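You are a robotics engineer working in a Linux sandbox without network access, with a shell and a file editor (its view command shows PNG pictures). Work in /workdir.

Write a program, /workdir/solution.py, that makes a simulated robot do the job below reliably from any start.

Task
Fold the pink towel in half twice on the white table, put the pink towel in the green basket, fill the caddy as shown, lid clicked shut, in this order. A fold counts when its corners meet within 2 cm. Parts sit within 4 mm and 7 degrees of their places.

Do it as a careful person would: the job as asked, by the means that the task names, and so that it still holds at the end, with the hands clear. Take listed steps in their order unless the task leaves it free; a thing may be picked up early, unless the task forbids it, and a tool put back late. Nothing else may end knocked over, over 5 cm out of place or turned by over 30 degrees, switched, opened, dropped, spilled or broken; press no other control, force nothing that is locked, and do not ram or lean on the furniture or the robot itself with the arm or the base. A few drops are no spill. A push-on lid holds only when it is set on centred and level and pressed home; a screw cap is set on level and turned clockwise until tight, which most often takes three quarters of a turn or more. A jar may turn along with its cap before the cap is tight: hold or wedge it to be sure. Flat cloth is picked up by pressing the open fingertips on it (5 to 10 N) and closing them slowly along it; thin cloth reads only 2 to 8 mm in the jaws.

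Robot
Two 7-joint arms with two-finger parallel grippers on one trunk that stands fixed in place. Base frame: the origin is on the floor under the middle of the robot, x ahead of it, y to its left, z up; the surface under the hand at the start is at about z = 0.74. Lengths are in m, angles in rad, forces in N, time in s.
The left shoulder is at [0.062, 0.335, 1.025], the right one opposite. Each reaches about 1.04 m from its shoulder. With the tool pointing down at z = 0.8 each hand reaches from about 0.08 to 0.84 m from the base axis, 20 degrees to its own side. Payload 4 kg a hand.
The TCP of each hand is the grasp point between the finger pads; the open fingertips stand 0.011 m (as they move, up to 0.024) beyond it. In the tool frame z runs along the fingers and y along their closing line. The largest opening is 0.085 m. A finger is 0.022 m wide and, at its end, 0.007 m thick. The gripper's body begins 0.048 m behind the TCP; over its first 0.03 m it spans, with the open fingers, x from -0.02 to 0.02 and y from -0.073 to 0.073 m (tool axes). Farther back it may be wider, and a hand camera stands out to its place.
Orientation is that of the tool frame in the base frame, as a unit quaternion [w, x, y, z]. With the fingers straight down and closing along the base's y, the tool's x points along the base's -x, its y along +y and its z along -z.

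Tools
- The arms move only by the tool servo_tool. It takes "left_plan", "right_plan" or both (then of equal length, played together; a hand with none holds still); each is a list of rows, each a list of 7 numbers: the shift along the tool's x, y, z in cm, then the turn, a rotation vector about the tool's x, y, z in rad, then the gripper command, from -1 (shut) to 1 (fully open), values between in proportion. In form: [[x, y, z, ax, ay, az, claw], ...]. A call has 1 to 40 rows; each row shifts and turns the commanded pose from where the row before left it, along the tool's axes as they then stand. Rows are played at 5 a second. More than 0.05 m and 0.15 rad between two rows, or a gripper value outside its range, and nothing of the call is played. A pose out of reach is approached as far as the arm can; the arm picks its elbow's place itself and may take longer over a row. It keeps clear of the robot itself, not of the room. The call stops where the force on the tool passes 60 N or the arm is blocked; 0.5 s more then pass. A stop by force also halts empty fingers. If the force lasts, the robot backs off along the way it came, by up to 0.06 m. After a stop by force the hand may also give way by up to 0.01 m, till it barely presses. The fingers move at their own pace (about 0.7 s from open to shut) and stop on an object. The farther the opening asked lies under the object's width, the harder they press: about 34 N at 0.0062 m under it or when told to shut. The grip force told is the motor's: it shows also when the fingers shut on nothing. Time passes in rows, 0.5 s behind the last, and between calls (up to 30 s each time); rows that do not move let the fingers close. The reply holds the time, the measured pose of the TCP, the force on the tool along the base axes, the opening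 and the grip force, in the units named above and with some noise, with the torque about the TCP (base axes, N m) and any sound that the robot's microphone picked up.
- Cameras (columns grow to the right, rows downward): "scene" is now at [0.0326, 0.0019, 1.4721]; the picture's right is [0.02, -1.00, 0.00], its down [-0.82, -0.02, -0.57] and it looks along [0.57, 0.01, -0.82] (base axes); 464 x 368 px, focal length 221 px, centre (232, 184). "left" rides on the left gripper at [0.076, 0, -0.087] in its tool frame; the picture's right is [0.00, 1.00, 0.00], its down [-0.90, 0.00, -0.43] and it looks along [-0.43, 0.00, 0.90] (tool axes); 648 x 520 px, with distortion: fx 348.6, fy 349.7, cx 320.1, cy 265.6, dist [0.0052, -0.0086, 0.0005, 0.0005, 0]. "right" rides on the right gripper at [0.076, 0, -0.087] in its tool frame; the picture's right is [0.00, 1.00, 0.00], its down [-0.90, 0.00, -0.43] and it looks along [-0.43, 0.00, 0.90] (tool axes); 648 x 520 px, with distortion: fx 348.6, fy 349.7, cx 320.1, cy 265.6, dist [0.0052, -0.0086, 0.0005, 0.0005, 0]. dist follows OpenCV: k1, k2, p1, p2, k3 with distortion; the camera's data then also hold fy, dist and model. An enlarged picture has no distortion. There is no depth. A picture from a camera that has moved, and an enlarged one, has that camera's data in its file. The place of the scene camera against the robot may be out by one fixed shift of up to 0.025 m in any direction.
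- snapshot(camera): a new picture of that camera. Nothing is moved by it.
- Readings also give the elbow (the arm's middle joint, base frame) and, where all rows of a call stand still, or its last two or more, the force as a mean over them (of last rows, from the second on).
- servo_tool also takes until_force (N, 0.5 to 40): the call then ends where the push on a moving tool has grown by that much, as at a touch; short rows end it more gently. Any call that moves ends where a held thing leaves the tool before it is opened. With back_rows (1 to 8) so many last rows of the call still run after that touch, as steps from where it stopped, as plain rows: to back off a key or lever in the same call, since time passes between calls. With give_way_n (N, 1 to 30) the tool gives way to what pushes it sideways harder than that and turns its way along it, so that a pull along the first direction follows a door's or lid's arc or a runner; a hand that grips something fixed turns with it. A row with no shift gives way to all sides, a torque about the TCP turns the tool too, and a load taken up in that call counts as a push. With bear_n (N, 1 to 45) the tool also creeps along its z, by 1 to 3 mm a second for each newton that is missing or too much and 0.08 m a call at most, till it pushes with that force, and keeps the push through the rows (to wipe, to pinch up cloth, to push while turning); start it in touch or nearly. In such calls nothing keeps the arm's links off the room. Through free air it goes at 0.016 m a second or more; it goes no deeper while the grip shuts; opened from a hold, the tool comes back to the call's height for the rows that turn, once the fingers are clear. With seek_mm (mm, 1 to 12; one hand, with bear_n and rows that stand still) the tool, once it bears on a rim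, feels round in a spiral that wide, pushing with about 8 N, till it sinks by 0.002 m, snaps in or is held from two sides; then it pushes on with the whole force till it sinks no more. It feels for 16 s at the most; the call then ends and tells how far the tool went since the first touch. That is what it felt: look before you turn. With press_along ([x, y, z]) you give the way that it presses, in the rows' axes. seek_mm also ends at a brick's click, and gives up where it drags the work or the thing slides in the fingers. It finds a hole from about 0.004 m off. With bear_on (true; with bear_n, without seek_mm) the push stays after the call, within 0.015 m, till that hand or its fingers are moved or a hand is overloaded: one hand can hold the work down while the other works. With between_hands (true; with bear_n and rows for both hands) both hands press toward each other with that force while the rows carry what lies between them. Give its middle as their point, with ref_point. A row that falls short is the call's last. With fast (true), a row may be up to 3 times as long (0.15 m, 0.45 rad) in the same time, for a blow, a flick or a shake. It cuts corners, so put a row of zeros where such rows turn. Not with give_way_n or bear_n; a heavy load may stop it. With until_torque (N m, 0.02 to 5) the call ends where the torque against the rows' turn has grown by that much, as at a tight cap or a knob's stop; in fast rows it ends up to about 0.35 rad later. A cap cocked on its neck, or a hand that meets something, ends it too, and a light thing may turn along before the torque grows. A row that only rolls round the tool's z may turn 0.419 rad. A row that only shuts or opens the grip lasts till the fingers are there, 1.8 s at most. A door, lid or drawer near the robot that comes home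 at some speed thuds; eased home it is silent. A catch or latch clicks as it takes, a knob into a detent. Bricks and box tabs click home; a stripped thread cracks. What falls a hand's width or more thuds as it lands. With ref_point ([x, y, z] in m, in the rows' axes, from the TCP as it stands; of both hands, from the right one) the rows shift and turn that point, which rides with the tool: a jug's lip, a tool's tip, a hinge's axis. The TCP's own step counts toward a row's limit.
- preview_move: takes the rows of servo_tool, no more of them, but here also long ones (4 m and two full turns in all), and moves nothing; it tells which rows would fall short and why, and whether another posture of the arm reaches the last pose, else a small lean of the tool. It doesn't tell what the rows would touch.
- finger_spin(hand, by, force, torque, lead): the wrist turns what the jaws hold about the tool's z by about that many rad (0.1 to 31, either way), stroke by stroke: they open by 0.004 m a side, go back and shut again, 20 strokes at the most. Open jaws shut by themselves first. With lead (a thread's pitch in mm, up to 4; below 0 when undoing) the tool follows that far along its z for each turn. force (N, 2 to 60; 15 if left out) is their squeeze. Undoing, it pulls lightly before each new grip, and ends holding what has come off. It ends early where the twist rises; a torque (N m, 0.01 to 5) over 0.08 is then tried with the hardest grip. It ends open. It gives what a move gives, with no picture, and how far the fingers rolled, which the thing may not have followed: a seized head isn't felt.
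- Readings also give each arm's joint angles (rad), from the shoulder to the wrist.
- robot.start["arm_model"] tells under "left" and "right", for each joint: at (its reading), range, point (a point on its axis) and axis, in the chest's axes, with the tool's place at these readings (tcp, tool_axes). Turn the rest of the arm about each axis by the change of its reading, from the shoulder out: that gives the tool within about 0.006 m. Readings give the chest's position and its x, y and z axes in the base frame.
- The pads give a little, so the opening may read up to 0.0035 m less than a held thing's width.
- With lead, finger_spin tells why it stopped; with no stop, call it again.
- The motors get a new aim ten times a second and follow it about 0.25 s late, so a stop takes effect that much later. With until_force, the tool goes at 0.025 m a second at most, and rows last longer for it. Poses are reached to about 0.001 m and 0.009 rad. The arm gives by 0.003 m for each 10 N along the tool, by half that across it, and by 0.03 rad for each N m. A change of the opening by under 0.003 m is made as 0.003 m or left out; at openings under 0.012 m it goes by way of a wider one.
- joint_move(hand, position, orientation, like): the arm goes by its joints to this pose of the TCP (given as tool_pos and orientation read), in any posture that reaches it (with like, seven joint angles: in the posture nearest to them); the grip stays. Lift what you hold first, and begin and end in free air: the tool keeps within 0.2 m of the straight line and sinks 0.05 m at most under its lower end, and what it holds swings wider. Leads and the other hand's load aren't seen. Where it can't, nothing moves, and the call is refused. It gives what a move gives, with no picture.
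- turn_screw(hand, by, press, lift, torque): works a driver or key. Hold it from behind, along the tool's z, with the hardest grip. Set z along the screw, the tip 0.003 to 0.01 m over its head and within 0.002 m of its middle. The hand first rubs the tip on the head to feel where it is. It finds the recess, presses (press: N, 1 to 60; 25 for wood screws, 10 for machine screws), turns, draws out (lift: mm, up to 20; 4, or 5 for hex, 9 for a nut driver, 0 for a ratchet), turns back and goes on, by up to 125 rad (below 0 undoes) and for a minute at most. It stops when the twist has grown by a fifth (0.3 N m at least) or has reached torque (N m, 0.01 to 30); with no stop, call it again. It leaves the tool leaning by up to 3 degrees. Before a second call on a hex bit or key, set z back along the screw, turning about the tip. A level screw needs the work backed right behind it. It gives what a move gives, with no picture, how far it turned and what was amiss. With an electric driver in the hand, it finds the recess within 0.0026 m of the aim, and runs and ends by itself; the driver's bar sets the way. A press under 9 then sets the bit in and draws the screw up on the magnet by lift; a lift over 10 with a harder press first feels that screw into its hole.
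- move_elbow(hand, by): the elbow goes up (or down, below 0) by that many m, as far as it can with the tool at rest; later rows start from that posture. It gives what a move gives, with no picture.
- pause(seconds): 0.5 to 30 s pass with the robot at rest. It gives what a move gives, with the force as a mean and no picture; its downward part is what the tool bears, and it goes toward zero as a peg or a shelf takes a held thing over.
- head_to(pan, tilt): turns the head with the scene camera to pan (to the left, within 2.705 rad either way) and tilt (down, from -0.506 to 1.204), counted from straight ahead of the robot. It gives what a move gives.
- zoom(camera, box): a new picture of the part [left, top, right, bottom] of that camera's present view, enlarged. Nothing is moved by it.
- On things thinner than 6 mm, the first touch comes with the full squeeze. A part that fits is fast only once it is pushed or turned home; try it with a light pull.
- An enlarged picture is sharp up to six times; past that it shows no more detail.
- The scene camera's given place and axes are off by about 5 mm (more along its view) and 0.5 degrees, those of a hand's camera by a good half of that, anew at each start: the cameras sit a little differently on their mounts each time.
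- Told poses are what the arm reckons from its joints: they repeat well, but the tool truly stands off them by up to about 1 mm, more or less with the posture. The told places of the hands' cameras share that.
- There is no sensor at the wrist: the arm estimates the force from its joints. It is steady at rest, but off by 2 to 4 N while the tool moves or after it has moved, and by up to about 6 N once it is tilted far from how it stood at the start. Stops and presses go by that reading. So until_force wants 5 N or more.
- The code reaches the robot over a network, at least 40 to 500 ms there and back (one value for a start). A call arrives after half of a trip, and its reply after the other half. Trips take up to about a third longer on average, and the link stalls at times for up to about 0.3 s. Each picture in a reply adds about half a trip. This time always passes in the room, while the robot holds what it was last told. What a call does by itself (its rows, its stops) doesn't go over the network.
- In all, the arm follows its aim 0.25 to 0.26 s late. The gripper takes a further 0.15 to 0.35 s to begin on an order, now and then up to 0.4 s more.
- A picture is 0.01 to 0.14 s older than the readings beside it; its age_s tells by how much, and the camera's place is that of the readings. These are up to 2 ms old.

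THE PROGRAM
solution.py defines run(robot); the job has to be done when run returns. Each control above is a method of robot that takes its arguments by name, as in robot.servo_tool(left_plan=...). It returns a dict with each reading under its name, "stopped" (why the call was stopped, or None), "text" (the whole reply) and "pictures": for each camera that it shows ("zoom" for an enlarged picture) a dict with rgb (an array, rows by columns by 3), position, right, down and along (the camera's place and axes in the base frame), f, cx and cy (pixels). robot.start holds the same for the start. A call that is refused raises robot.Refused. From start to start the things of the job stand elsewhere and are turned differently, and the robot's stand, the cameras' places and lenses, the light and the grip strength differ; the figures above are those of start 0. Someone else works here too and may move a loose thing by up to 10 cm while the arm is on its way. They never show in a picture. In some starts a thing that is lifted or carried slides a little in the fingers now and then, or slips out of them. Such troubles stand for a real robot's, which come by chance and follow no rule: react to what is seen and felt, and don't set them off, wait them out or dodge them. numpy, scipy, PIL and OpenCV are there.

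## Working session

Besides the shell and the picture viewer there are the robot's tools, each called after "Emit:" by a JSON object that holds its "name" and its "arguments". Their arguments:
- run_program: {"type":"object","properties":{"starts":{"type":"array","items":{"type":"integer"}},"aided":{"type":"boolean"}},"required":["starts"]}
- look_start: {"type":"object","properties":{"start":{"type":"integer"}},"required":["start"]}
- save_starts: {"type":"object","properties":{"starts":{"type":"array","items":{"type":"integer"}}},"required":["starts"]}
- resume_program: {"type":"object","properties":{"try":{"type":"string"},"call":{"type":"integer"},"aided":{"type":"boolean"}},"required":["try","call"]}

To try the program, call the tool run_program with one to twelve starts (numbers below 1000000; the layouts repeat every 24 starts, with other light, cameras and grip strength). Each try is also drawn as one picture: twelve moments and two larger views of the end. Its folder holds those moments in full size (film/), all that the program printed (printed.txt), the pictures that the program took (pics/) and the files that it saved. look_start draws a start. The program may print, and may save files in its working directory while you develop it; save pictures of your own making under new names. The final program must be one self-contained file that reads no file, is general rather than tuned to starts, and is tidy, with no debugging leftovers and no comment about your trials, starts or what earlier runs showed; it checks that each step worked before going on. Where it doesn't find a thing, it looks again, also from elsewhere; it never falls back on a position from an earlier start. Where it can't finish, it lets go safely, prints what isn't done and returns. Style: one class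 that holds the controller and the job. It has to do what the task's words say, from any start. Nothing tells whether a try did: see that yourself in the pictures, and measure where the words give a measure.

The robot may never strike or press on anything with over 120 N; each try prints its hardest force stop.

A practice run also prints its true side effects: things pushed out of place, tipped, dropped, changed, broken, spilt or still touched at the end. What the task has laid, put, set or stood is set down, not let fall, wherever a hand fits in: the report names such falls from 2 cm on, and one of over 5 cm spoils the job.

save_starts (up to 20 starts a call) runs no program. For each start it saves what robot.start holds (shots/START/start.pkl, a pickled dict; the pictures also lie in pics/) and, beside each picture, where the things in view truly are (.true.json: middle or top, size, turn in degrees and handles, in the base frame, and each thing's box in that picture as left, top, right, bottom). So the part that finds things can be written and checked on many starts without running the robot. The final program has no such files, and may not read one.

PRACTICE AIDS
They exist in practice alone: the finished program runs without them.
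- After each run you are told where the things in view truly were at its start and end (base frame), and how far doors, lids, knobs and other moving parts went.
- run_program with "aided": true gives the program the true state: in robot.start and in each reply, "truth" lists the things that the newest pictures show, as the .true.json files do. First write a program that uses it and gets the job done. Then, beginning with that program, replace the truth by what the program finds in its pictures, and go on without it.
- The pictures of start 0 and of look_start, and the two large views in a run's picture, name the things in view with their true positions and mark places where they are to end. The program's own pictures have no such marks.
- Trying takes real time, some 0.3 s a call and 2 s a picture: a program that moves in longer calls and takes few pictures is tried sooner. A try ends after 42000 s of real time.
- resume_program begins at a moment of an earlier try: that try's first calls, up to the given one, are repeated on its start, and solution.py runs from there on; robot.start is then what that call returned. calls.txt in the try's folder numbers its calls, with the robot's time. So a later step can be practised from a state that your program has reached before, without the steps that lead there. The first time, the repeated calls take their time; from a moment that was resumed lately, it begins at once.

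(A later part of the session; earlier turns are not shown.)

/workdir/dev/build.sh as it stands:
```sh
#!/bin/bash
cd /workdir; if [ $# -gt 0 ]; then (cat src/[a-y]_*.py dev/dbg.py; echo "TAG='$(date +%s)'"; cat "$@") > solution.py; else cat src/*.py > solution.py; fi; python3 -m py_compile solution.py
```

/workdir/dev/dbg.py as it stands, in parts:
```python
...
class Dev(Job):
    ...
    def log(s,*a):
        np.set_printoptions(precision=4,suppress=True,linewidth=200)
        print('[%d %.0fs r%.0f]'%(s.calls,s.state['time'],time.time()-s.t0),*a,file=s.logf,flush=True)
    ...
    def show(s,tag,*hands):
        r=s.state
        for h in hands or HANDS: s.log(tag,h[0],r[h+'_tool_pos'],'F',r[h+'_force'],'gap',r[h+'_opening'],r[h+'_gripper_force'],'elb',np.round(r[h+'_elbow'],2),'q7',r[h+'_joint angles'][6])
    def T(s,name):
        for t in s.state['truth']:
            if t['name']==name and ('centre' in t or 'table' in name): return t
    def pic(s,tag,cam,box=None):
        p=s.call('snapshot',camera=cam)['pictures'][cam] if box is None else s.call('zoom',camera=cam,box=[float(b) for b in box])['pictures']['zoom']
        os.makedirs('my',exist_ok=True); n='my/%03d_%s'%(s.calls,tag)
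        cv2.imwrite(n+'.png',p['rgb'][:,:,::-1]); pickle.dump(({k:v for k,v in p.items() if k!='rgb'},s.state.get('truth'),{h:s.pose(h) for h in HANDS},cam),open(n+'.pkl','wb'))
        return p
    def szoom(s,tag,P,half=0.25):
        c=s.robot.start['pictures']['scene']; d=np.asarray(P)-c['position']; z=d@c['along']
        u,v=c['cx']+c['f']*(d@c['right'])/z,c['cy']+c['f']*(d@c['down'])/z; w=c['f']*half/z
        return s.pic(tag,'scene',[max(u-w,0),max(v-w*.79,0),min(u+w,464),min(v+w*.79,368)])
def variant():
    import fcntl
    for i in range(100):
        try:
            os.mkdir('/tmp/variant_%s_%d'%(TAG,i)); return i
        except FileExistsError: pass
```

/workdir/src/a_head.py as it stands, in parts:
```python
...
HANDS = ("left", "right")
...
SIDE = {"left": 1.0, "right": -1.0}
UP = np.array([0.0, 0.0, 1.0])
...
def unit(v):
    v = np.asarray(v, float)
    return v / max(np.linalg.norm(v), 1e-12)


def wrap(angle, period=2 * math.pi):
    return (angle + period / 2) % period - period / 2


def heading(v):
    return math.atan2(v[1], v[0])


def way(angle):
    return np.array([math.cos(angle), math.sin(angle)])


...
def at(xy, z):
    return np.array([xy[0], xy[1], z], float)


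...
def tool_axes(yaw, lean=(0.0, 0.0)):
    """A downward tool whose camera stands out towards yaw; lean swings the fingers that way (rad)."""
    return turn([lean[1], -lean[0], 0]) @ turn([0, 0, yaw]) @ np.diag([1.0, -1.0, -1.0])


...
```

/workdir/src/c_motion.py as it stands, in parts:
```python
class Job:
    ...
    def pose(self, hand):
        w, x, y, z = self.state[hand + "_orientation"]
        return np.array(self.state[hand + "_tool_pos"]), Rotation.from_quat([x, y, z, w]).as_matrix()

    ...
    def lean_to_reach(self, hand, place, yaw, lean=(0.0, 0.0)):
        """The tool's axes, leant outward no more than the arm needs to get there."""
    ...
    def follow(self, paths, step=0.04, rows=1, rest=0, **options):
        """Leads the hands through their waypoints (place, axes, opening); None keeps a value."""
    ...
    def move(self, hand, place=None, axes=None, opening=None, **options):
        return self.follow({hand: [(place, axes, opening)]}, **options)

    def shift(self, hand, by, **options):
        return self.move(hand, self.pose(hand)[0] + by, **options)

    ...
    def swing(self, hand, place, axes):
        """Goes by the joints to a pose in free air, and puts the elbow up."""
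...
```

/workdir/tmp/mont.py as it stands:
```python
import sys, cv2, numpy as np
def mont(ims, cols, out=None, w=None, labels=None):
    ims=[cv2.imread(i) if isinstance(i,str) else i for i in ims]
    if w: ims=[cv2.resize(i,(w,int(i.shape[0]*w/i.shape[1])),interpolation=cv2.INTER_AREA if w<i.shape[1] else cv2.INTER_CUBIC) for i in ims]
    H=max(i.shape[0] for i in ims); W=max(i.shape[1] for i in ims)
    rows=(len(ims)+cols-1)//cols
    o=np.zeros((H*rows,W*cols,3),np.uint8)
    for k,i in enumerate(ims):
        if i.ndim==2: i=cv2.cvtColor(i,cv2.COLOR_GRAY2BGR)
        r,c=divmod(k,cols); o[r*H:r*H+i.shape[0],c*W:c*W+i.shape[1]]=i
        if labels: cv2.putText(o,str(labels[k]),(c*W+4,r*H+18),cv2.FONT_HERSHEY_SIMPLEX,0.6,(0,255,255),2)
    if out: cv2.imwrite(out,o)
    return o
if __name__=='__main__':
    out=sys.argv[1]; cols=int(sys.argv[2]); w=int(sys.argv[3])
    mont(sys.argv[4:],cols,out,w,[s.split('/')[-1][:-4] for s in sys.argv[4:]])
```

View /workdir/tmp/a.png

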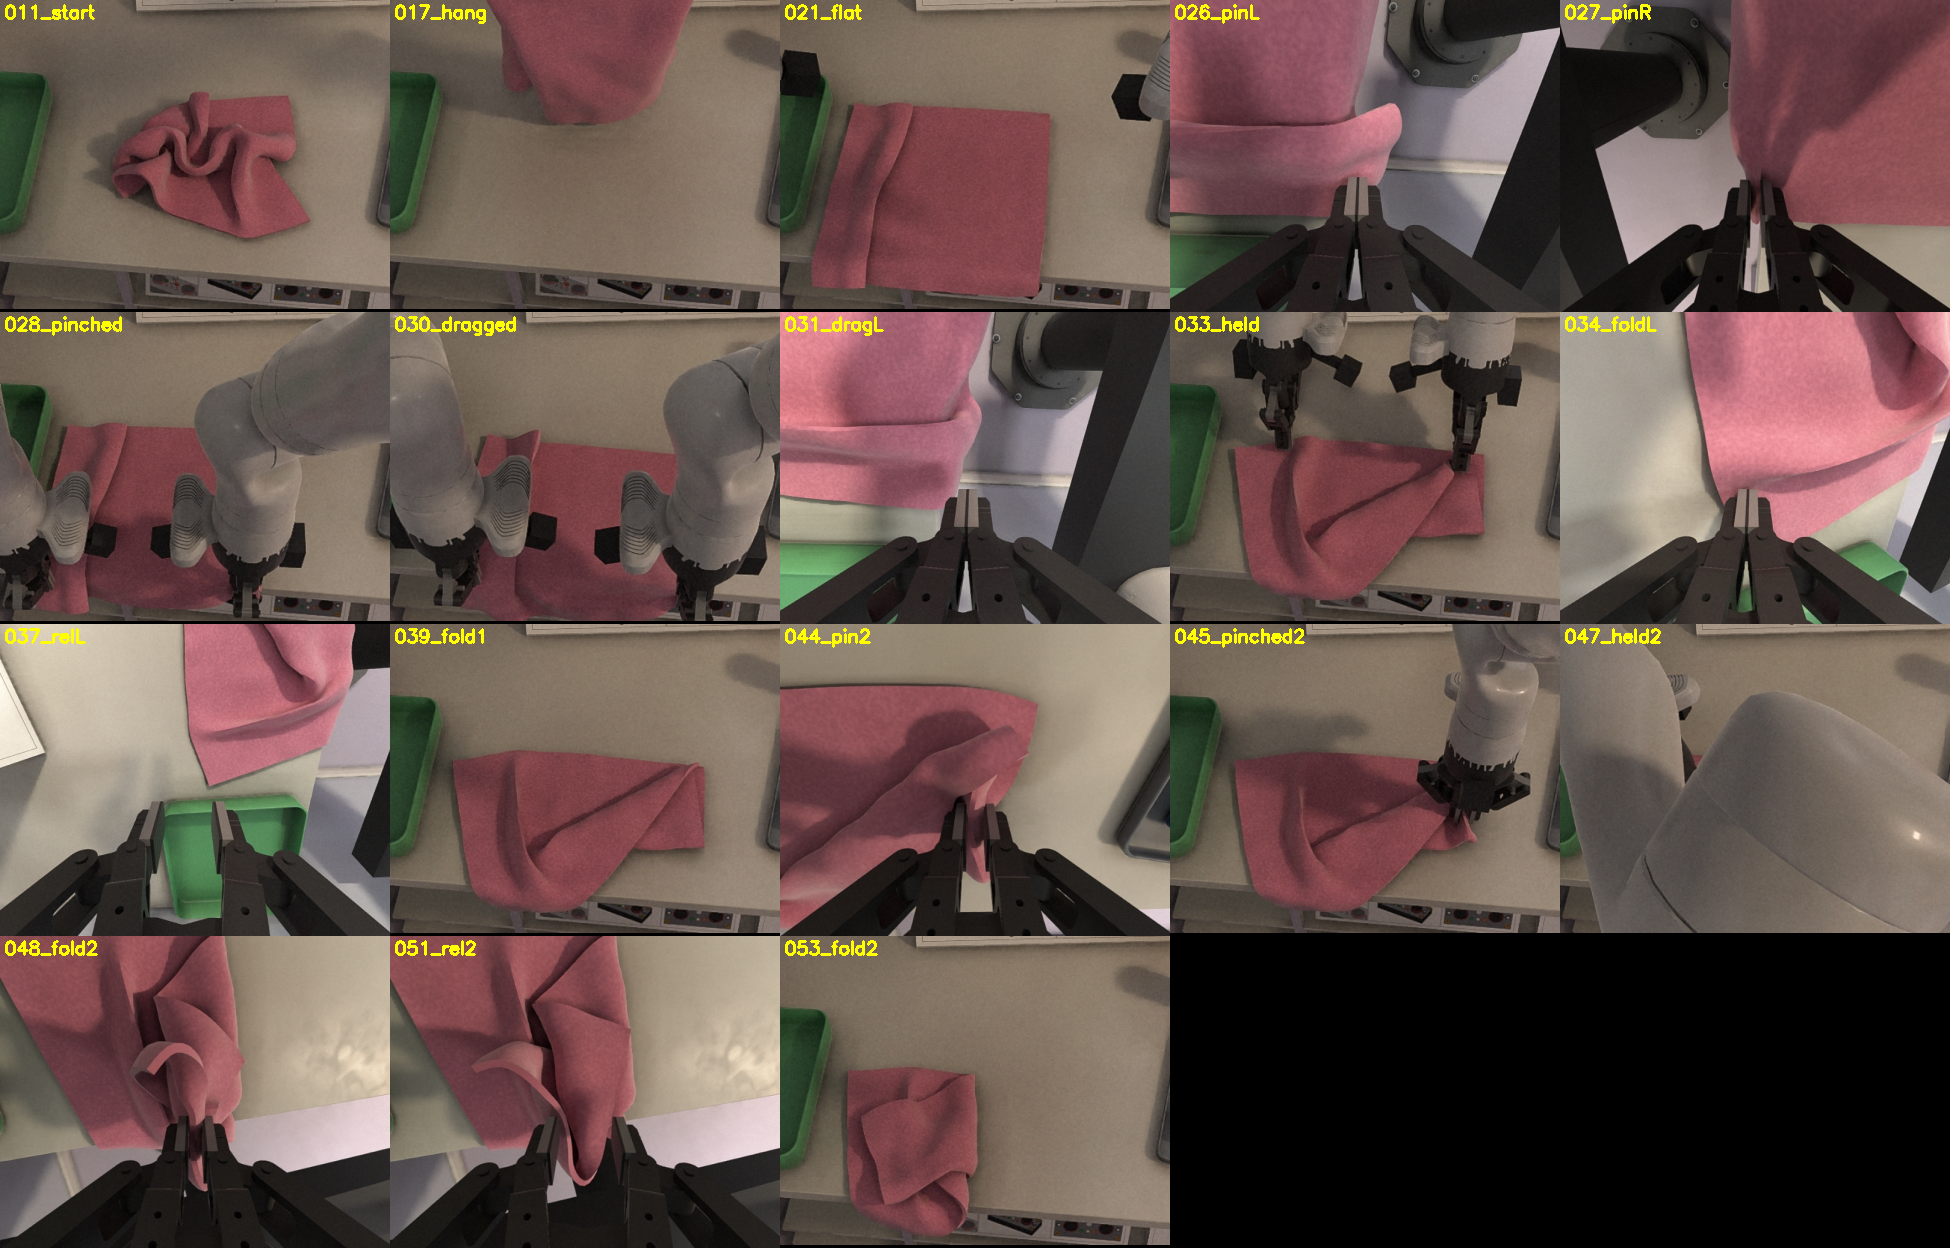

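```bash
cd /workdir; for D in runs/007*; do echo $D; grep -E "flat|sides|laid|STOP|stopped" $D/log.txt | cut -c1-150; done; python3 tmp/mont.py tmp/a.png 7 280 runs/007*/my/*_hang.png runs/007*/my/*_flat.png runs/007*/my/*_fold1.png
```

```text
runs/007_start115
[18 66s r420] laid l [0.3875, 0.1571, 0.7764] F [0.4, -30.5, 5.1] gap 0.0068 19.9 elb [0.32 0.32 1.35] q7 0.016
[18 66s r420] laid r [0.3852, -0.0518, 0.7765] F [-0.6, 31.4, -0.3] gap 0.0043 29.9 elb [ 0.22 -0.11  1.35] q7 0.911
[21 71s r462] flat [[0.584, 0.204, 0.745], [0.355, 0.16, 0.793], [0.323, -0.02, 0.743], [0.566, -0.083, 0.745]] open 0.76 top 0.793
[21 71s r462] sides [0.2876, 0.2381, 0.1895, 0.251]
[24 78s r481]   > servo_tool ['stops so far: 1', 'stopped in row 2 (left hand): the arm was blocked (hand on the other arm); the commanded pose is now
[32 97s r630]   > servo_tool ['stops so far: 2, the hardest at 66 N', 'stopped in row 5 (right hand): the force on the tool passed its limit at 66 N (
runs/007_start139
[18 68s r415] laid l [0.3841, 0.1656, 0.7729] F [2.1, -5.7, 4.3] gap 0.0044 27.6 elb [0.33 0.32 1.35] q7 -0.026
[18 68s r415] laid r [0.3816, -0.0539, 0.7731] F [1.4, 4.6, 0.6] gap 0.0032 12.7 elb [ 0.22 -0.11  1.35] q7 0.913
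[21 73s r460] flat [[0.602, 0.206, 0.746], [0.425, 0.142, 0.798], [0.356, -0.049, 0.743], [0.608, -0.056, 0.746]] open 0.76 top 0.798
[21 73s r460] sides [0.2621, 0.1953, 0.2104, 0.2521]
[29 94s r690]   > servo_tool ['stops so far: 1, the hardest at 67 N', 'stopped in row 6 (left hand): the force on the tool passed its limit at 67 N (t
[36 103s r813]   > servo_tool ['stops so far: 2, the hardest at 71 N', 'stopped in row 3 (left hand): the force on the tool passed its limit at 71 N (
runs/007_start163
[18 69s r447] laid l [0.385, 0.1616, 0.775] F [-1.3, -24.7, 3.8] gap 0.0036 22.6 elb [0.31 0.3  1.36] q7 0.145
[18 69s r447] laid r [0.3831, -0.0495, 0.777] F [2.1, 27.4, -0.4] gap 0.0056 22.4 elb [ 0.22 -0.11  1.35] q7 0.937
[21 74s r493] flat [[0.542, 0.261, 0.748], [0.345, 0.169, 0.749], [0.298, 0.002, 0.666], [0.478, -0.061, 0.745]] open 0.76 top 0.762
[21 74s r493] sides [0.3283, 0.2174, 0.1923, 0.2064]
[23 77s r505]   > servo_tool ['stops so far: 1, the hardest at 76 N', 'stopped in row 1 (left hand): the force on the tool passed its limit at 76 N (t
[29 93s r683]   > servo_tool ['left hand out of reach, approached as far as the arm can: row 2 (row 2: the arm would meet the other arm; short by 0.01
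[32 96s r715]   > servo_tool ['stops so far: 3, the hardest at 82 N', 'stopped in row 7 (left hand): the force on the tool passed its limit at 82 N (t
runs/007_start187
[18 61s r407] laid l [0.3843, 0.1653, 0.7745] F [2.6, -9.2, 3.8] gap 0.0051 20.8 elb [0.31 0.3  1.36] q7 0.136
[18 61s r407] laid r [0.3837, -0.0528, 0.7745] F [1.5, 11.5, 5.1] gap 0.0027 20.6 elb [ 0.22 -0.11  1.35] q7 0.937
[21 66s r452] flat [[0.541, 0.235, 0.747], [0.291, 0.239, 0.726], [0.303, -0.021, 0.723], [0.546, -0.028, 0.746]] open 0.79 top 0.768
[21 66s r452] sides [0.263, 0.2509, 0.2603, 0.2442]
runs/007_start19
[18 64s r401] laid l [0.3911, 0.1538, 0.7754] F [1.7, -31.9, -0.9] gap 0.0044 43.1 elb [0.31 0.31 1.36] q7 0.155
[18 64s r401] laid r [0.3857, -0.0513, 0.777] F [1.9, 33.6, -0.8] gap 0.0036 43.1 elb [ 0.22 -0.11  1.35] q7 0.937
[20 68s r441]   > servo_tool ['stopped in row 4 (right hand): the held thing left the tool; the commanded pose is now the measured one']
[21 68s r444] flat [[0.443, 0.203, 0.746], [0.28, 0.15, 0.624], [0.316, -0.17, 0.677], [0.499, -0.128, 0.746]] open 0.76 top 0.748
[21 68s r444] sides [0.3357, 0.2104, 0.3264, 0.2]
runs/007_start43
[7 30s r86]   > servo_tool ['stopped in row 8 (right hand): the held thing left the tool; the commanded pose is now the measured one']
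[19 74s r383] laid l [0.3866, 0.1592, 0.7768] F [-0.8, -30.3, 3.7] gap 0.0044 33.6 elb [0.32 0.31 1.36] q7 0.093
[19 74s r383] laid r [0.3862, -0.0485, 0.7768] F [2.8, 31.4, 1.3] gap 0.0036 33.4 elb [ 0.25 -0.15  1.35] q7 0.684
[22 78s r429] flat [[0.546, 0.149, 0.787], [0.302, 0.138, 0.755], [0.313, -0.058, 0.74], [0.526, -0.059, 0.789]] open 0.72 top 0.792
[22 78s r429] sides [0.209, 0.2463, 0.1969, 0.2186]
[33 98s r678]   > servo_tool ['stops so far: 1', 'stopped in row 2 (left hand): the arm was blocked (hand on the other arm); the commanded pose is now
runs/007_start67
runs/007_start91
[18 66s r416] laid l [0.3853, 0.1635, 0.7744] F [1.8, -29.1, 2.9] gap 0.0036 24.8 elb [0.32 0.32 1.36] q7 0.056
[18 66s r416] laid r [0.3851, -0.05, 0.7771] F [0.2, 28.8, 0.1] gap 0.006 24.8 elb [ 0.23 -0.13  1.35] q7 0.798
[21 71s r473] flat [[0.547, 0.207, 0.757], [0.3, 0.135, 0.747], [0.305, -0.018, 0.709], [0.529, -0.042, 0.745]] open 0.73 top 0.763
[21 71s r473] sides [0.2499, 0.2575, 0.1577, 0.2281]
[22 74s r481]   > servo_tool ['stops so far: 1, the hardest at 65 N', 'stopped in row 5 (left hand): the force on the tool passed its limit at 65 N (t
[24 76s r486]   > servo_tool ['stops so far: 2, the hardest at 65 N', 'stopped in row 2 (left hand): the arm was blocked (hand on the other arm); the 
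[32 87s r516]   > servo_tool ['right hand out of reach, approached as far as the arm can: row 3 (row 3: the arm would meet the other arm; short by 0.0
```

View /workdir/tmp/a.png

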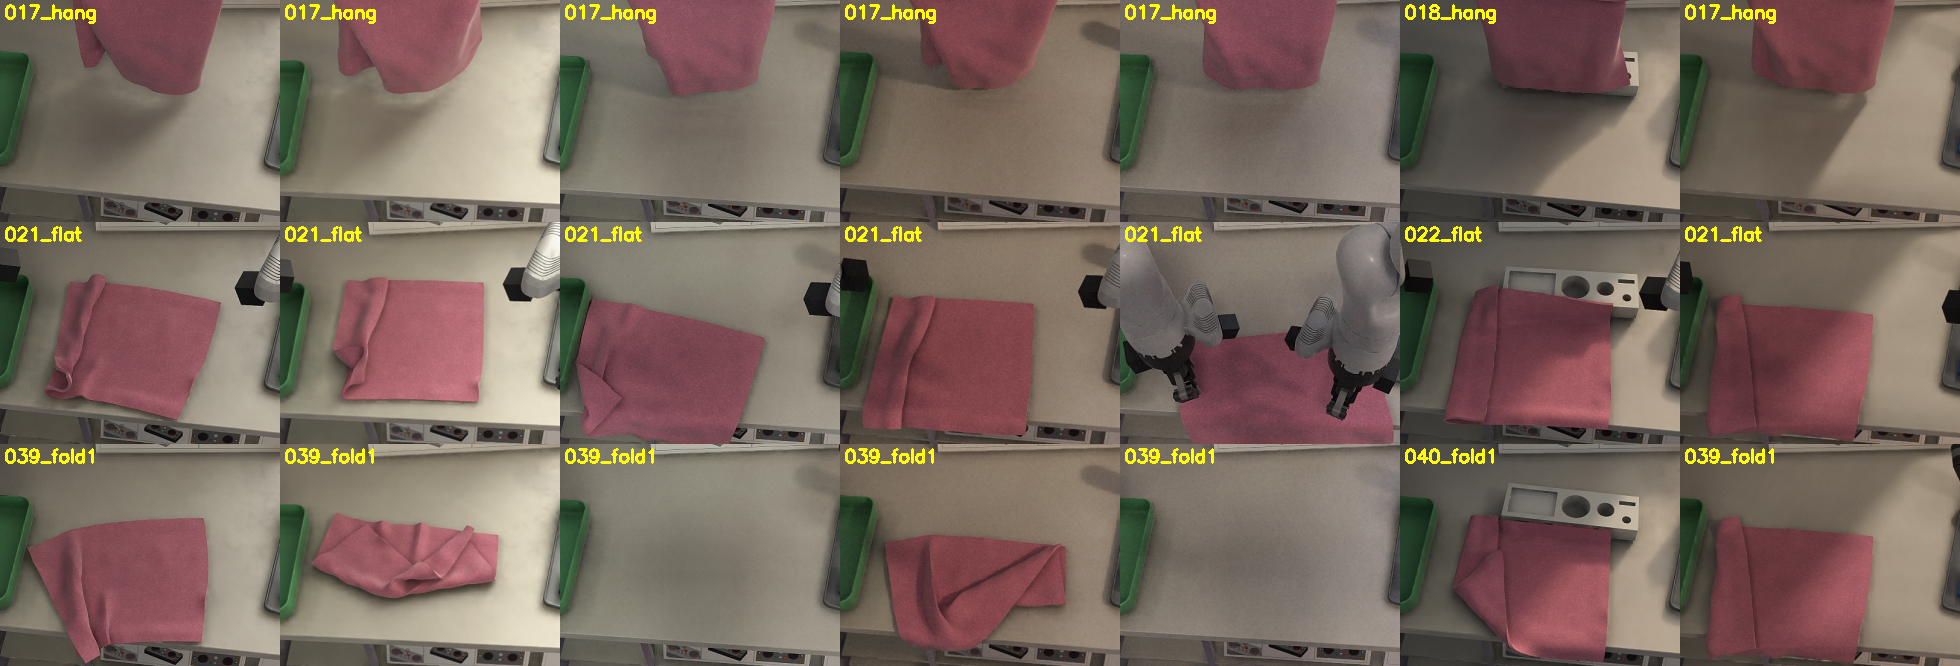

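```bash
cd /workdir
cat > dev/cl.py <<'E'
class C(Dev):
    ZP=0.7645
    def setup(s):
        s.swing('left',np.array([0.38,0.25,1.08]),tool_axes(0)); s.swing('right',np.array([0.4,-0.3,1.08]),tool_axes(0)); s.geo()
    def geo(s):
        s.pic('all','scene')
        s.tr=np.array(s.T('grey toiletries tray')['centre']); s.bk=np.array(s.T('green basket')['centre'])
        s.xe=min((0.23,0.28,0.33,0.38),key=lambda x:abs(x+0.137-s.bk[0])); s.ym=(s.bk[1]-0.13+s.tr[1]+0.14)/2
    def corners(s,tag,z=0.76,half=0.3):
        s.szoom(tag,[s.xe+0.18,s.ym,z],half); t=s.T('pink towel'); C=np.array(t['own_corners']); s.log(tag,C.tolist(),'open',t['lies_open'],'top',t['top_z']); return C
    def caddy(s):
        s.move('right',np.array([0.45,s.ym-0.1,1.02]))
        for k in range(2):
            s.pic('cad','right'); c=s.T('wash caddy'); cp=np.array(c['centre']); cy=math.radians(c['yaw'])
            az=heading(cp-s.shoulder['right']); y=min((cy,cy+math.pi),key=lambda a:abs(wrap(a-az)))
            R=tool_axes(y,0.3*way(y)*(way(y)@way(az)))
            s.move('right',at(cp,0.88),R)
        s.move('right',at(cp,0.77),step=0.03); s.move('right',opening=0)
        s.follow({'right':[(at(cp,0.85),R,None),(at(cp-[0.15,0.05,0],1.0),R,None),(np.array([0.45,s.tr[1]-0.33,1.0]),R,None),(np.array([0.45,s.tr[1]-0.33,0.79]),R,None),(np.array([0.45,s.tr[1]-0.33,0.77]),R,None)]})
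        s.move('right',opening=0.085); s.shift('right',0.27*UP)
    def pinch(s,G,w,z=None,rows=4):
        z=z or s.ZP
        s.follow({h:[(at(p,0.785),R,w)] for h,(p,R) in G.items()})
        s.follow({h:[(at(p,z+0.0005),R,w)] for h,(p,R) in G.items()},step=0.01); s.show('pressed',*G)
        s.follow({h:[(s.pose(h)[0]-0.0005*UP,None,0.)] for h in G},rows=rows,rest=1); s.show('closed',*G)
    def release(s,*H,w=0.04,up=0.08):
        s.follow({h:[(s.pose(h)[0]+0.003*UP,None,w)] for h in H},rest=1); s.show('opened',*H)
        s.follow({h:[(s.pose(h)[0]+up*UP,None,None)] for h in H},step=0.025)
    def park(s):
        s.follow({h:[(np.array([0.36,np.clip(s.ym+0.27*SIDE[h],-1,0.33),1.05]),tool_axes(0),None)] for h in HANDS})
    def near_yaw(s,h,p,yaw,bias=0):
        az=heading(at(p,0)-s.shoulder[h]); return min((yaw,yaw+math.pi),key=lambda a:abs(wrap(a-az-bias)))
    def stretch(s,maxd):
        a,b=s.pose('left')[0],s.pose('right')[0]; e=unit(a-b); m=(a+b)/2
        s.follow({h:[(m+SIDE[h]*e*maxd/2,None,None)] for h in HANDS},step=0.005,until_force=5); s.show('taut')
        a,b=s.pose('left')[0],s.pose('right')[0]; d=np.linalg.norm(a-b); s.log('span',d); return d
E
cat > dev/e5.py <<'E'
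def run(robot):
    s=C(robot); V=variant(); s.log('variant',V); s.setup(); xe,ym=s.xe,s.ym
    K=s.corners('start'); mid=np.array(s.T('pink towel')['centre'])
    d=unit((mid-K[2])[:2]); p=K[2][:2]+0.016*d; yaw=s.near_yaw('left',p,heading(d)+math.pi/2); R=tool_axes(yaw)
    s.move('right',np.array([0.36,-0.42,1.1]))
    s.follow({'left':[(at(p,1.0),R,0.04)]}); s.pinch({'left':(p,R)},0.04); s.pic('pin','left')
    s.follow({'left':[(at(p+0.04*d,0.9),R,None),(at(mid,1.1),R,None),(np.array([0.42,ym+0.2,1.2]),tool_axes(yaw,(0.2,0)),None)]}); s.show('hang','left'); s.corners('hang',0.95,0.35)
    s.caddy(); s.move('right',np.array([0.36,-0.42,1.1]))
    turnby=[0,1.57,3.14,-1.57][V%4]
    y2=wrap(yaw+(0-heading(d))+turnby); y2=y2 if abs(wrap(y2+0.5))<2.5 else y2+0.7*(1 if wrap(y2+0.5)<0 else -1)
    R=tool_axes(y2); A=np.array([xe+0.36,ym-0.05]); B=np.array([xe+0.04,ym+0.07])
    s.move('left',at(A,1.17),s.lean_to_reach('left',at(A,1.17),y2,(0.3,0)),rest=3); s.corners('hang2',0.95,0.35)
    s.follow({'left':[(at(A,1.12),s.lean_to_reach('left',at(A,1.12),y2,(0.3,0)),None),(at(A+0.85*(B-A),0.82),R,None),(at(B,0.772),R,None)]},step=0.035); s.pic('laidL','left'); s.corners('laid')
    s.release('left'); s.pic('relL','left'); s.park(); K=s.corners('kite')
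    mid=np.array(s.T('pink towel')['centre']); G={}
    for h,k in (('left',0),('right',2)):
        d=unit((K[2-k]-K[k])[:2]); p=K[k][:2]+0.016*d; G[h]=(p,tool_axes(s.near_yaw(h,p,heading(d)+math.pi/2,-0.3*SIDE[h])))
    s.follow({h:[(at(p,0.95),R,0.04)] for h,(p,R) in G.items()}); s.pinch(G,0.04)
    m=(G['left'][0]+G['right'][0])/2
    def both(c,half,z,a=math.pi/2,lean=0.):
        o={}
        for h in HANDS:
            p=at(c+SIDE[h]*half*way(a),z); o[h]=(p,s.lean_to_reach(h,p,a-math.pi/2-SIDE[h]*0.8,(lean,0)),None)
        return o
    def run2(L,**k): return s.follow({h:[q[h] for q in L] for h in HANDS},**k)
    a0=heading(G['left'][0]-G['right'][0]); c=np.array([xe+0.18,ym])
    s.follow({h:[(at(p+0.1*(m-p),0.9),R,None)] for h,(p,R) in G.items()})
    run2([both(c,0.16,1.0,(a0+1.57)/2),both(c,0.17,1.03)]); D=s.stretch(0.42); s.corners('diag',0.95,0.35)
    a=0.9; n=np.array([math.sin(a),-math.cos(a)]); c=np.array([xe+0.18,ym]); hf=D/2-0.012
    run2([both(c+0.12*n,hf,1.0,a),both(c+0.1*n,hf,0.95,a),both(c-0.03*n,hf,0.81,a),both(c-0.05*n,hf,0.776,a)],step=0.03); s.corners('diaglaid')
    s.release('left','right'); s.park(); K=s.corners('diagflat')
E
dev/build.sh dev/cl.py dev/e5.py
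```

```text
(no output)
```

Emit:
{"name": "run_program", "arguments": {"starts": [1,5,9,11,16,20], "aided": true}}

```text
start 1: the program ran to its end; ended at 114 s after 47 calls; force stops 1, the hardest at 60 N; side effects: none; picture: runs/008_start1/film.png
truly, at the start (base frame, m): pink towel middle [0.495, 0.018, 0.767], its own corners [[0.517, 0.057, 0.743], [0.428, 0.078, 0.743], [0.444, -0.128, 0.743], [0.584, 0.009, 0.8]], 38% lying open; white table top [0.73, -0.31, 0.74], turned -90.0 degrees; green basket top [0.479, 0.34, 0.744], turned -94.0 degrees; wash caddy middle [0.582, -0.064, 0.758], turned -56.0 degrees; blue soap dish middle [0.448, -0.282, 0.754], turned -103.0 degrees; yellow soap middle [0.423, -0.392, 0.757], turned -103.0 degrees; red tooth mug middle [0.645, -0.296, 0.788], turned 26.0 degrees; toothpaste tube middle [0.569, -0.382, 0.806], turned 164.0 degrees; wooden comb middle [0.568, -0.426, 0.819], turned -103.0 degrees; orange toothbrush middle [0.617, -0.453, 0.833], turned -103.0 degrees; soap dish lid middle [0.536, -0.302, 0.755], turned -103.0 degrees; grey toiletries tray middle [0.529, -0.356, 0.762], turned -103.0 degrees; green basket middle [0.479, 0.34, 0.76], turned -94.0 degrees
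truly, at the end (base frame, m): pink towel middle [0.439, -0.166, 0.757], its own corners [[0.434, -0.026, 0.748], [0.46, -0.214, 0.749], [0.322, -0.112, 0.761], [0.536, -0.202, 0.743]], 39% lying open; green basket top [0.479, 0.34, 0.744], turned -94.0 degrees; wash caddy middle [0.584, -0.067, 0.758], turned -57.0 degrees; blue soap dish middle [0.448, -0.282, 0.754], turned -103.0 degrees; yellow soap middle [0.423, -0.392, 0.757], turned -103.0 degrees; red tooth mug middle [0.645, -0.296, 0.788], turned 26.0 degrees; toothpaste tube middle [0.569, -0.382, 0.806], turned 164.0 degrees; wooden comb middle [0.568, -0.426, 0.819], turned -103.0 degrees; soap dish lid middle [0.536, -0.302, 0.755], turned -103.0 degrees; green basket middle [0.479, 0.34, 0.76], turned -94.0 degrees; grey toiletries tray middle [0.529, -0.356, 0.762], turned -103.0 degrees

start 5: the program ran to its end; ended at 119 s after 47 calls; force stops 0; side effects: none; picture: runs/008_start5/film.png
truly, at the start (base frame, m): pink towel middle [0.417, -0.001, 0.76], its own corners [[0.45, 0.016, 0.743], [0.338, 0.068, 0.746], [0.362, -0.144, 0.743], [0.491, -0.063, 0.797]], 41% lying open; white table top [0.63, -0.26, 0.74], turned -90.0 degrees; green basket top [0.392, 0.378, 0.744], turned -89.0 degrees; wash caddy middle [0.557, 0.036, 0.758], turned -97.0 degrees; blue soap dish middle [0.344, -0.21, 0.754], turned -101.0 degrees; yellow soap middle [0.322, -0.321, 0.757], turned -101.0 degrees; red tooth mug middle [0.526, -0.246, 0.788], turned -101.0 degrees; toothpaste tube middle [0.421, -0.308, 0.806], turned -86.0 degrees; wooden comb middle [0.468, -0.351, 0.819], turned -101.0 degrees; orange toothbrush middle [0.518, -0.377, 0.833], turned -101.0 degrees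; soap dish lid middle [0.433, -0.227, 0.755], turned -101.0 degrees; grey toiletries tray middle [0.427, -0.282, 0.762], turned -101.0 degrees; wash caddy leaflet middle [0.733, 0.007, 0.873], turned -92.0 degrees; green basket middle [0.392, 0.378, 0.76], turned -89.0 degrees
truly, at the end (base frame, m): pink towel middle [0.56, 0.188, 0.757], its own corners [[0.597, 0.221, 0.748], [0.57, 0.231, 0.743], [0.526, 0.136, 0.743], [0.613, 0.043, 0.743]], 34% lying open; green basket top [0.389, 0.382, 0.744], turned -88.0 degrees; wash caddy middle [0.454, -0.613, 0.758], turned -97.0 degrees; blue soap dish middle [0.35, -0.194, 0.754], turned -104.0 degrees; yellow soap middle [0.323, -0.304, 0.757], turned -104.0 degrees; red tooth mug middle [0.53, -0.238, 0.788], turned -104.0 degrees; toothpaste tube middle [0.422, -0.296, 0.806], turned -89.0 degrees; wooden comb middle [0.463, -0.34, 0.819], turned -104.0 degrees; soap dish lid middle [0.437, -0.215, 0.755], turned -104.0 degrees; green basket middle [0.389, 0.382, 0.76], turned -88.0 degrees; grey toiletries tray middle [0.429, -0.27, 0.762], turned -104.0 degrees

start 9: the program ran to its end; ended at 110 s after 47 calls; force stops 0; side effects: none; picture: runs/008_start9/film.png
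truly, at the start (base frame, m): pink towel middle [0.523, -0.013, 0.76], its own corners [[0.555, -0.006, 0.743], [0.455, 0.068, 0.746], [0.465, -0.153, 0.743], [0.629, -0.038, 0.806]], 37% lying open; white table top [0.78, -0.31, 0.74], turned -90.0 degrees; green basket top [0.505, 0.333, 0.744], turned -86.0 degrees; wash caddy middle [0.641, -0.076, 0.758], turned -145.0 degrees; blue soap dish middle [0.481, -0.28, 0.754], turned -103.0 degrees; yellow soap middle [0.456, -0.39, 0.757], turned -103.0 degrees; red tooth mug middle [0.676, -0.297, 0.788], turned -130.0 degrees; toothpaste tube middle [0.674, -0.391, 0.806], turned -39.0 degrees; wooden comb middle [0.6, -0.425, 0.819], turned -103.0 degrees; orange toothbrush middle [0.649, -0.452, 0.833], turned -103.0 degrees; soap dish lid middle [0.578, -0.294, 0.755], turned 168.0 degrees; grey toiletries tray middle [0.561, -0.355, 0.762], turned -103.0 degrees; green basket middle [0.505, 0.333, 0.76], turned -86.0 degrees
truly, at the end (base frame, m): pink towel middle [0.608, 0.018, 0.749], its own corners [[0.808, 0.007, 0.754], [0.677, -0.074, 0.744], [0.4, 0.059, 0.757], [0.633, 0.019, 0.754]], 47% lying open; green basket top [0.505, 0.333, 0.744], turned -86.0 degrees; wash caddy middle [0.453, -0.686, 0.758], turned -145.0 degrees; blue soap dish middle [0.481, -0.28, 0.754], turned -103.0 degrees; yellow soap middle [0.456, -0.39, 0.757], turned -103.0 degrees; red tooth mug middle [0.676, -0.297, 0.788], turned -130.0 degrees; toothpaste tube middle [0.674, -0.391, 0.806], turned -39.0 degrees; soap dish lid middle [0.578, -0.294, 0.755], turned 168.0 degrees; green basket middle [0.505, 0.333, 0.76], turned -86.0 degrees; grey toiletries tray middle [0.561, -0.355, 0.762], turned -103.0 degrees

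start 11: the program ran to its end; ended at 112 s after 47 calls; force stops 0; side effects: none; picture: runs/008_start11/film.png
truly, at the start (base frame, m): pink towel middle [0.491, 0.061, 0.758], its own corners [[0.524, 0.069, 0.743], [0.433, 0.154, 0.745], [0.426, -0.07, 0.743], [0.528, -0.021, 0.8]], 38% lying open; white table top [0.73, -0.26, 0.74], turned -90.0 degrees; green basket top [0.463, 0.36, 0.744], turned -87.0 degrees; wash caddy middle [0.594, -0.021, 0.758], turned 58.0 degrees; blue soap dish middle [0.425, -0.261, 0.754], turned -90.0 degrees; yellow soap middle [0.425, -0.374, 0.757], turned -90.0 degrees; red tooth mug middle [0.641, -0.252, 0.788], turned 8.0 degrees; toothpaste tube middle [0.515, -0.379, 0.806], turned -124.0 degrees; wooden comb middle [0.573, -0.377, 0.819], turned -90.0 degrees; orange toothbrush middle [0.627, -0.392, 0.833], turned -90.0 degrees; soap dish lid middle [0.533, -0.296, 0.755], turned -96.0 degrees; grey toiletries tray middle [0.52, -0.316, 0.762], turned -90.0 degrees; green basket middle [0.463, 0.36, 0.76], turned -87.0 degrees; wash caddy leaflet middle [0.866, 0.01, 0.873], turned -106.0 degrees
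truly, at the end (base frame, m): pink towel middle [0.428, -0.137, 0.758], its own corners [[0.479, 0.004, 0.749], [0.354, -0.216, 0.751], [0.341, -0.081, 0.743], [0.545, -0.143, 0.753]], 32% lying open; green basket top [0.463, 0.36, 0.744], turned -87.0 degrees; wash caddy middle [0.45, -0.648, 0.758], turned 58.0 degrees; blue soap dish middle [0.425, -0.261, 0.754], turned -90.0 degrees; yellow soap middle [0.425, -0.374, 0.757], turned -90.0 degrees; red tooth mug middle [0.641, -0.252, 0.788], turned 8.0 degrees; toothpaste tube middle [0.515, -0.379, 0.806], turned -124.0 degrees; soap dish lid middle [0.533, -0.296, 0.755], turned -96.0 degrees; green basket middle [0.463, 0.36, 0.76], turned -87.0 degrees; grey toiletries tray middle [0.52, -0.316, 0.762], turned -90.0 degrees

start 16: the program ran to its end; ended at 106 s after 47 calls; force stops 0; side effects: none; picture: runs/008_start16/film.png
truly, at the start (base frame, m): pink towel middle [0.548, -0.042, 0.764], its own corners [[0.576, -0.021, 0.743], [0.477, 0.029, 0.743], [0.507, -0.19, 0.743], [0.682, -0.069, 0.77]], 38% lying open; white table top [0.78, -0.31, 0.74], turned -90.0 degrees; green basket top [0.527, 0.295, 0.744], turned -89.0 degrees; wash caddy middle [0.645, 0.007, 0.758], turned 64.0 degrees; blue soap dish middle [0.448, -0.283, 0.754], turned -89.0 degrees; yellow soap middle [0.45, -0.396, 0.757], turned -89.0 degrees; red tooth mug middle [0.659, -0.302, 0.788], turned -127.0 degrees; toothpaste tube middle [0.522, -0.411, 0.806], turned 164.0 degrees; wooden comb middle [0.598, -0.395, 0.819], turned -89.0 degrees; orange toothbrush middle [0.653, -0.409, 0.833], turned -89.0 degrees; soap dish lid middle [0.537, -0.281, 0.755], turned -89.0 degrees; grey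 toiletries tray middle [0.544, -0.336, 0.762], turned -89.0 degrees; green basket middle [0.527, 0.295, 0.76], turned -89.0 degrees; wash caddy leaflet middle [0.891, -0.024, 0.873], turned -85.0 degrees
truly, at the end (base frame, m): pink towel middle [0.602, -0.007, 0.768], its own corners [[0.771, -0.074, 0.747], [0.662, -0.094, 0.765], [0.406, 0.047, 0.76], [0.643, 0.058, 0.779]], 44% lying open; white table top [0.78, -0.31, 0.74], turned -90.0 degrees; green basket top [0.509, 0.305, 0.744], turned -91.0 degrees; wash caddy middle [0.644, 0.006, 0.758], turned 64.0 degrees; blue soap dish middle [0.448, -0.283, 0.754], turned -89.0 degrees; yellow soap middle [0.45, -0.396, 0.757], turned -89.0 degrees; red tooth mug middle [0.659, -0.302, 0.788], turned -127.0 degrees; toothpaste tube middle [0.522, -0.411, 0.806], turned 164.0 degrees; wooden comb middle [0.598, -0.395, 0.819], turned -89.0 degrees; orange toothbrush middle [0.653, -0.409, 0.833], turned -89.0 degrees; soap dish lid middle [0.537, -0.281, 0.755], turned -89.0 degrees; green basket middle [0.509, 0.305, 0.76], turned -91.0 degrees; grey toiletries tray middle [0.544, -0.336, 0.762], turned -89.0 degrees

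start 20: the program ran to its end; ended at 105 s after 47 calls; force stops 0; side effects: none; picture: runs/008_start20/film.png
truly, at the start (base frame, m): pink towel middle [0.47, 0.005, 0.76], its own corners [[0.494, 0.112, 0.743], [0.397, 0.062, 0.743], [0.414, -0.121, 0.743], [0.58, -0.093, 0.779]], 40% lying open; white table top [0.73, -0.31, 0.74], turned -90.0 degrees; green basket top [0.462, 0.342, 0.744], turned -91.0 degrees; wash caddy middle [0.582, 0.01, 0.758], turned 114.0 degrees; blue soap dish middle [0.426, -0.259, 0.754], turned -88.0 degrees; yellow soap middle [0.43, -0.372, 0.757], turned -88.0 degrees; red tooth mug middle [0.608, -0.283, 0.788], turned -92.0 degrees; toothpaste tube middle [0.51, -0.371, 0.806], turned -88.0 degrees; wooden comb middle [0.579, -0.368, 0.819], turned -88.0 degrees; orange toothbrush middle [0.633, -0.382, 0.833], turned -88.0 degrees; soap dish lid middle [0.516, -0.256, 0.755], turned -88.0 degrees; grey toiletries tray middle [0.523, -0.31, 0.762], turned -88.0 degrees; green basket middle [0.462, 0.342, 0.76], turned -91.0 degrees
truly, at the end (base frame, m): pink towel middle [0.486, 0.058, 0.758], its own corners [[0.6, 0.222, 0.755], [0.588, 0.032, 0.786], [0.315, -0.066, 0.757], [0.557, -0.064, 0.747]], 53% lying open; white table top [0.73, -0.31, 0.74], turned -90.0 degrees; green basket top [0.456, 0.343, 0.744], turned -93.0 degrees; wash caddy middle [0.586, 0.015, 0.758], turned 114.0 degrees; blue soap dish middle [0.426, -0.259, 0.754], turned -88.0 degrees; yellow soap middle [0.43, -0.372, 0.757], turned -88.0 degrees; red tooth mug middle [0.608, -0.283, 0.788], turned -92.0 degrees; toothpaste tube middle [0.51, -0.371, 0.806], turned -88.0 degrees; soap dish lid middle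 [0.516, -0.256, 0.755], turned -88.0 degrees; green basket middle [0.456, 0.343, 0.76], turned -93.0 degrees; grey toiletries tray middle [0.523, -0.31, 0.762], turned -88.0 degrees
```

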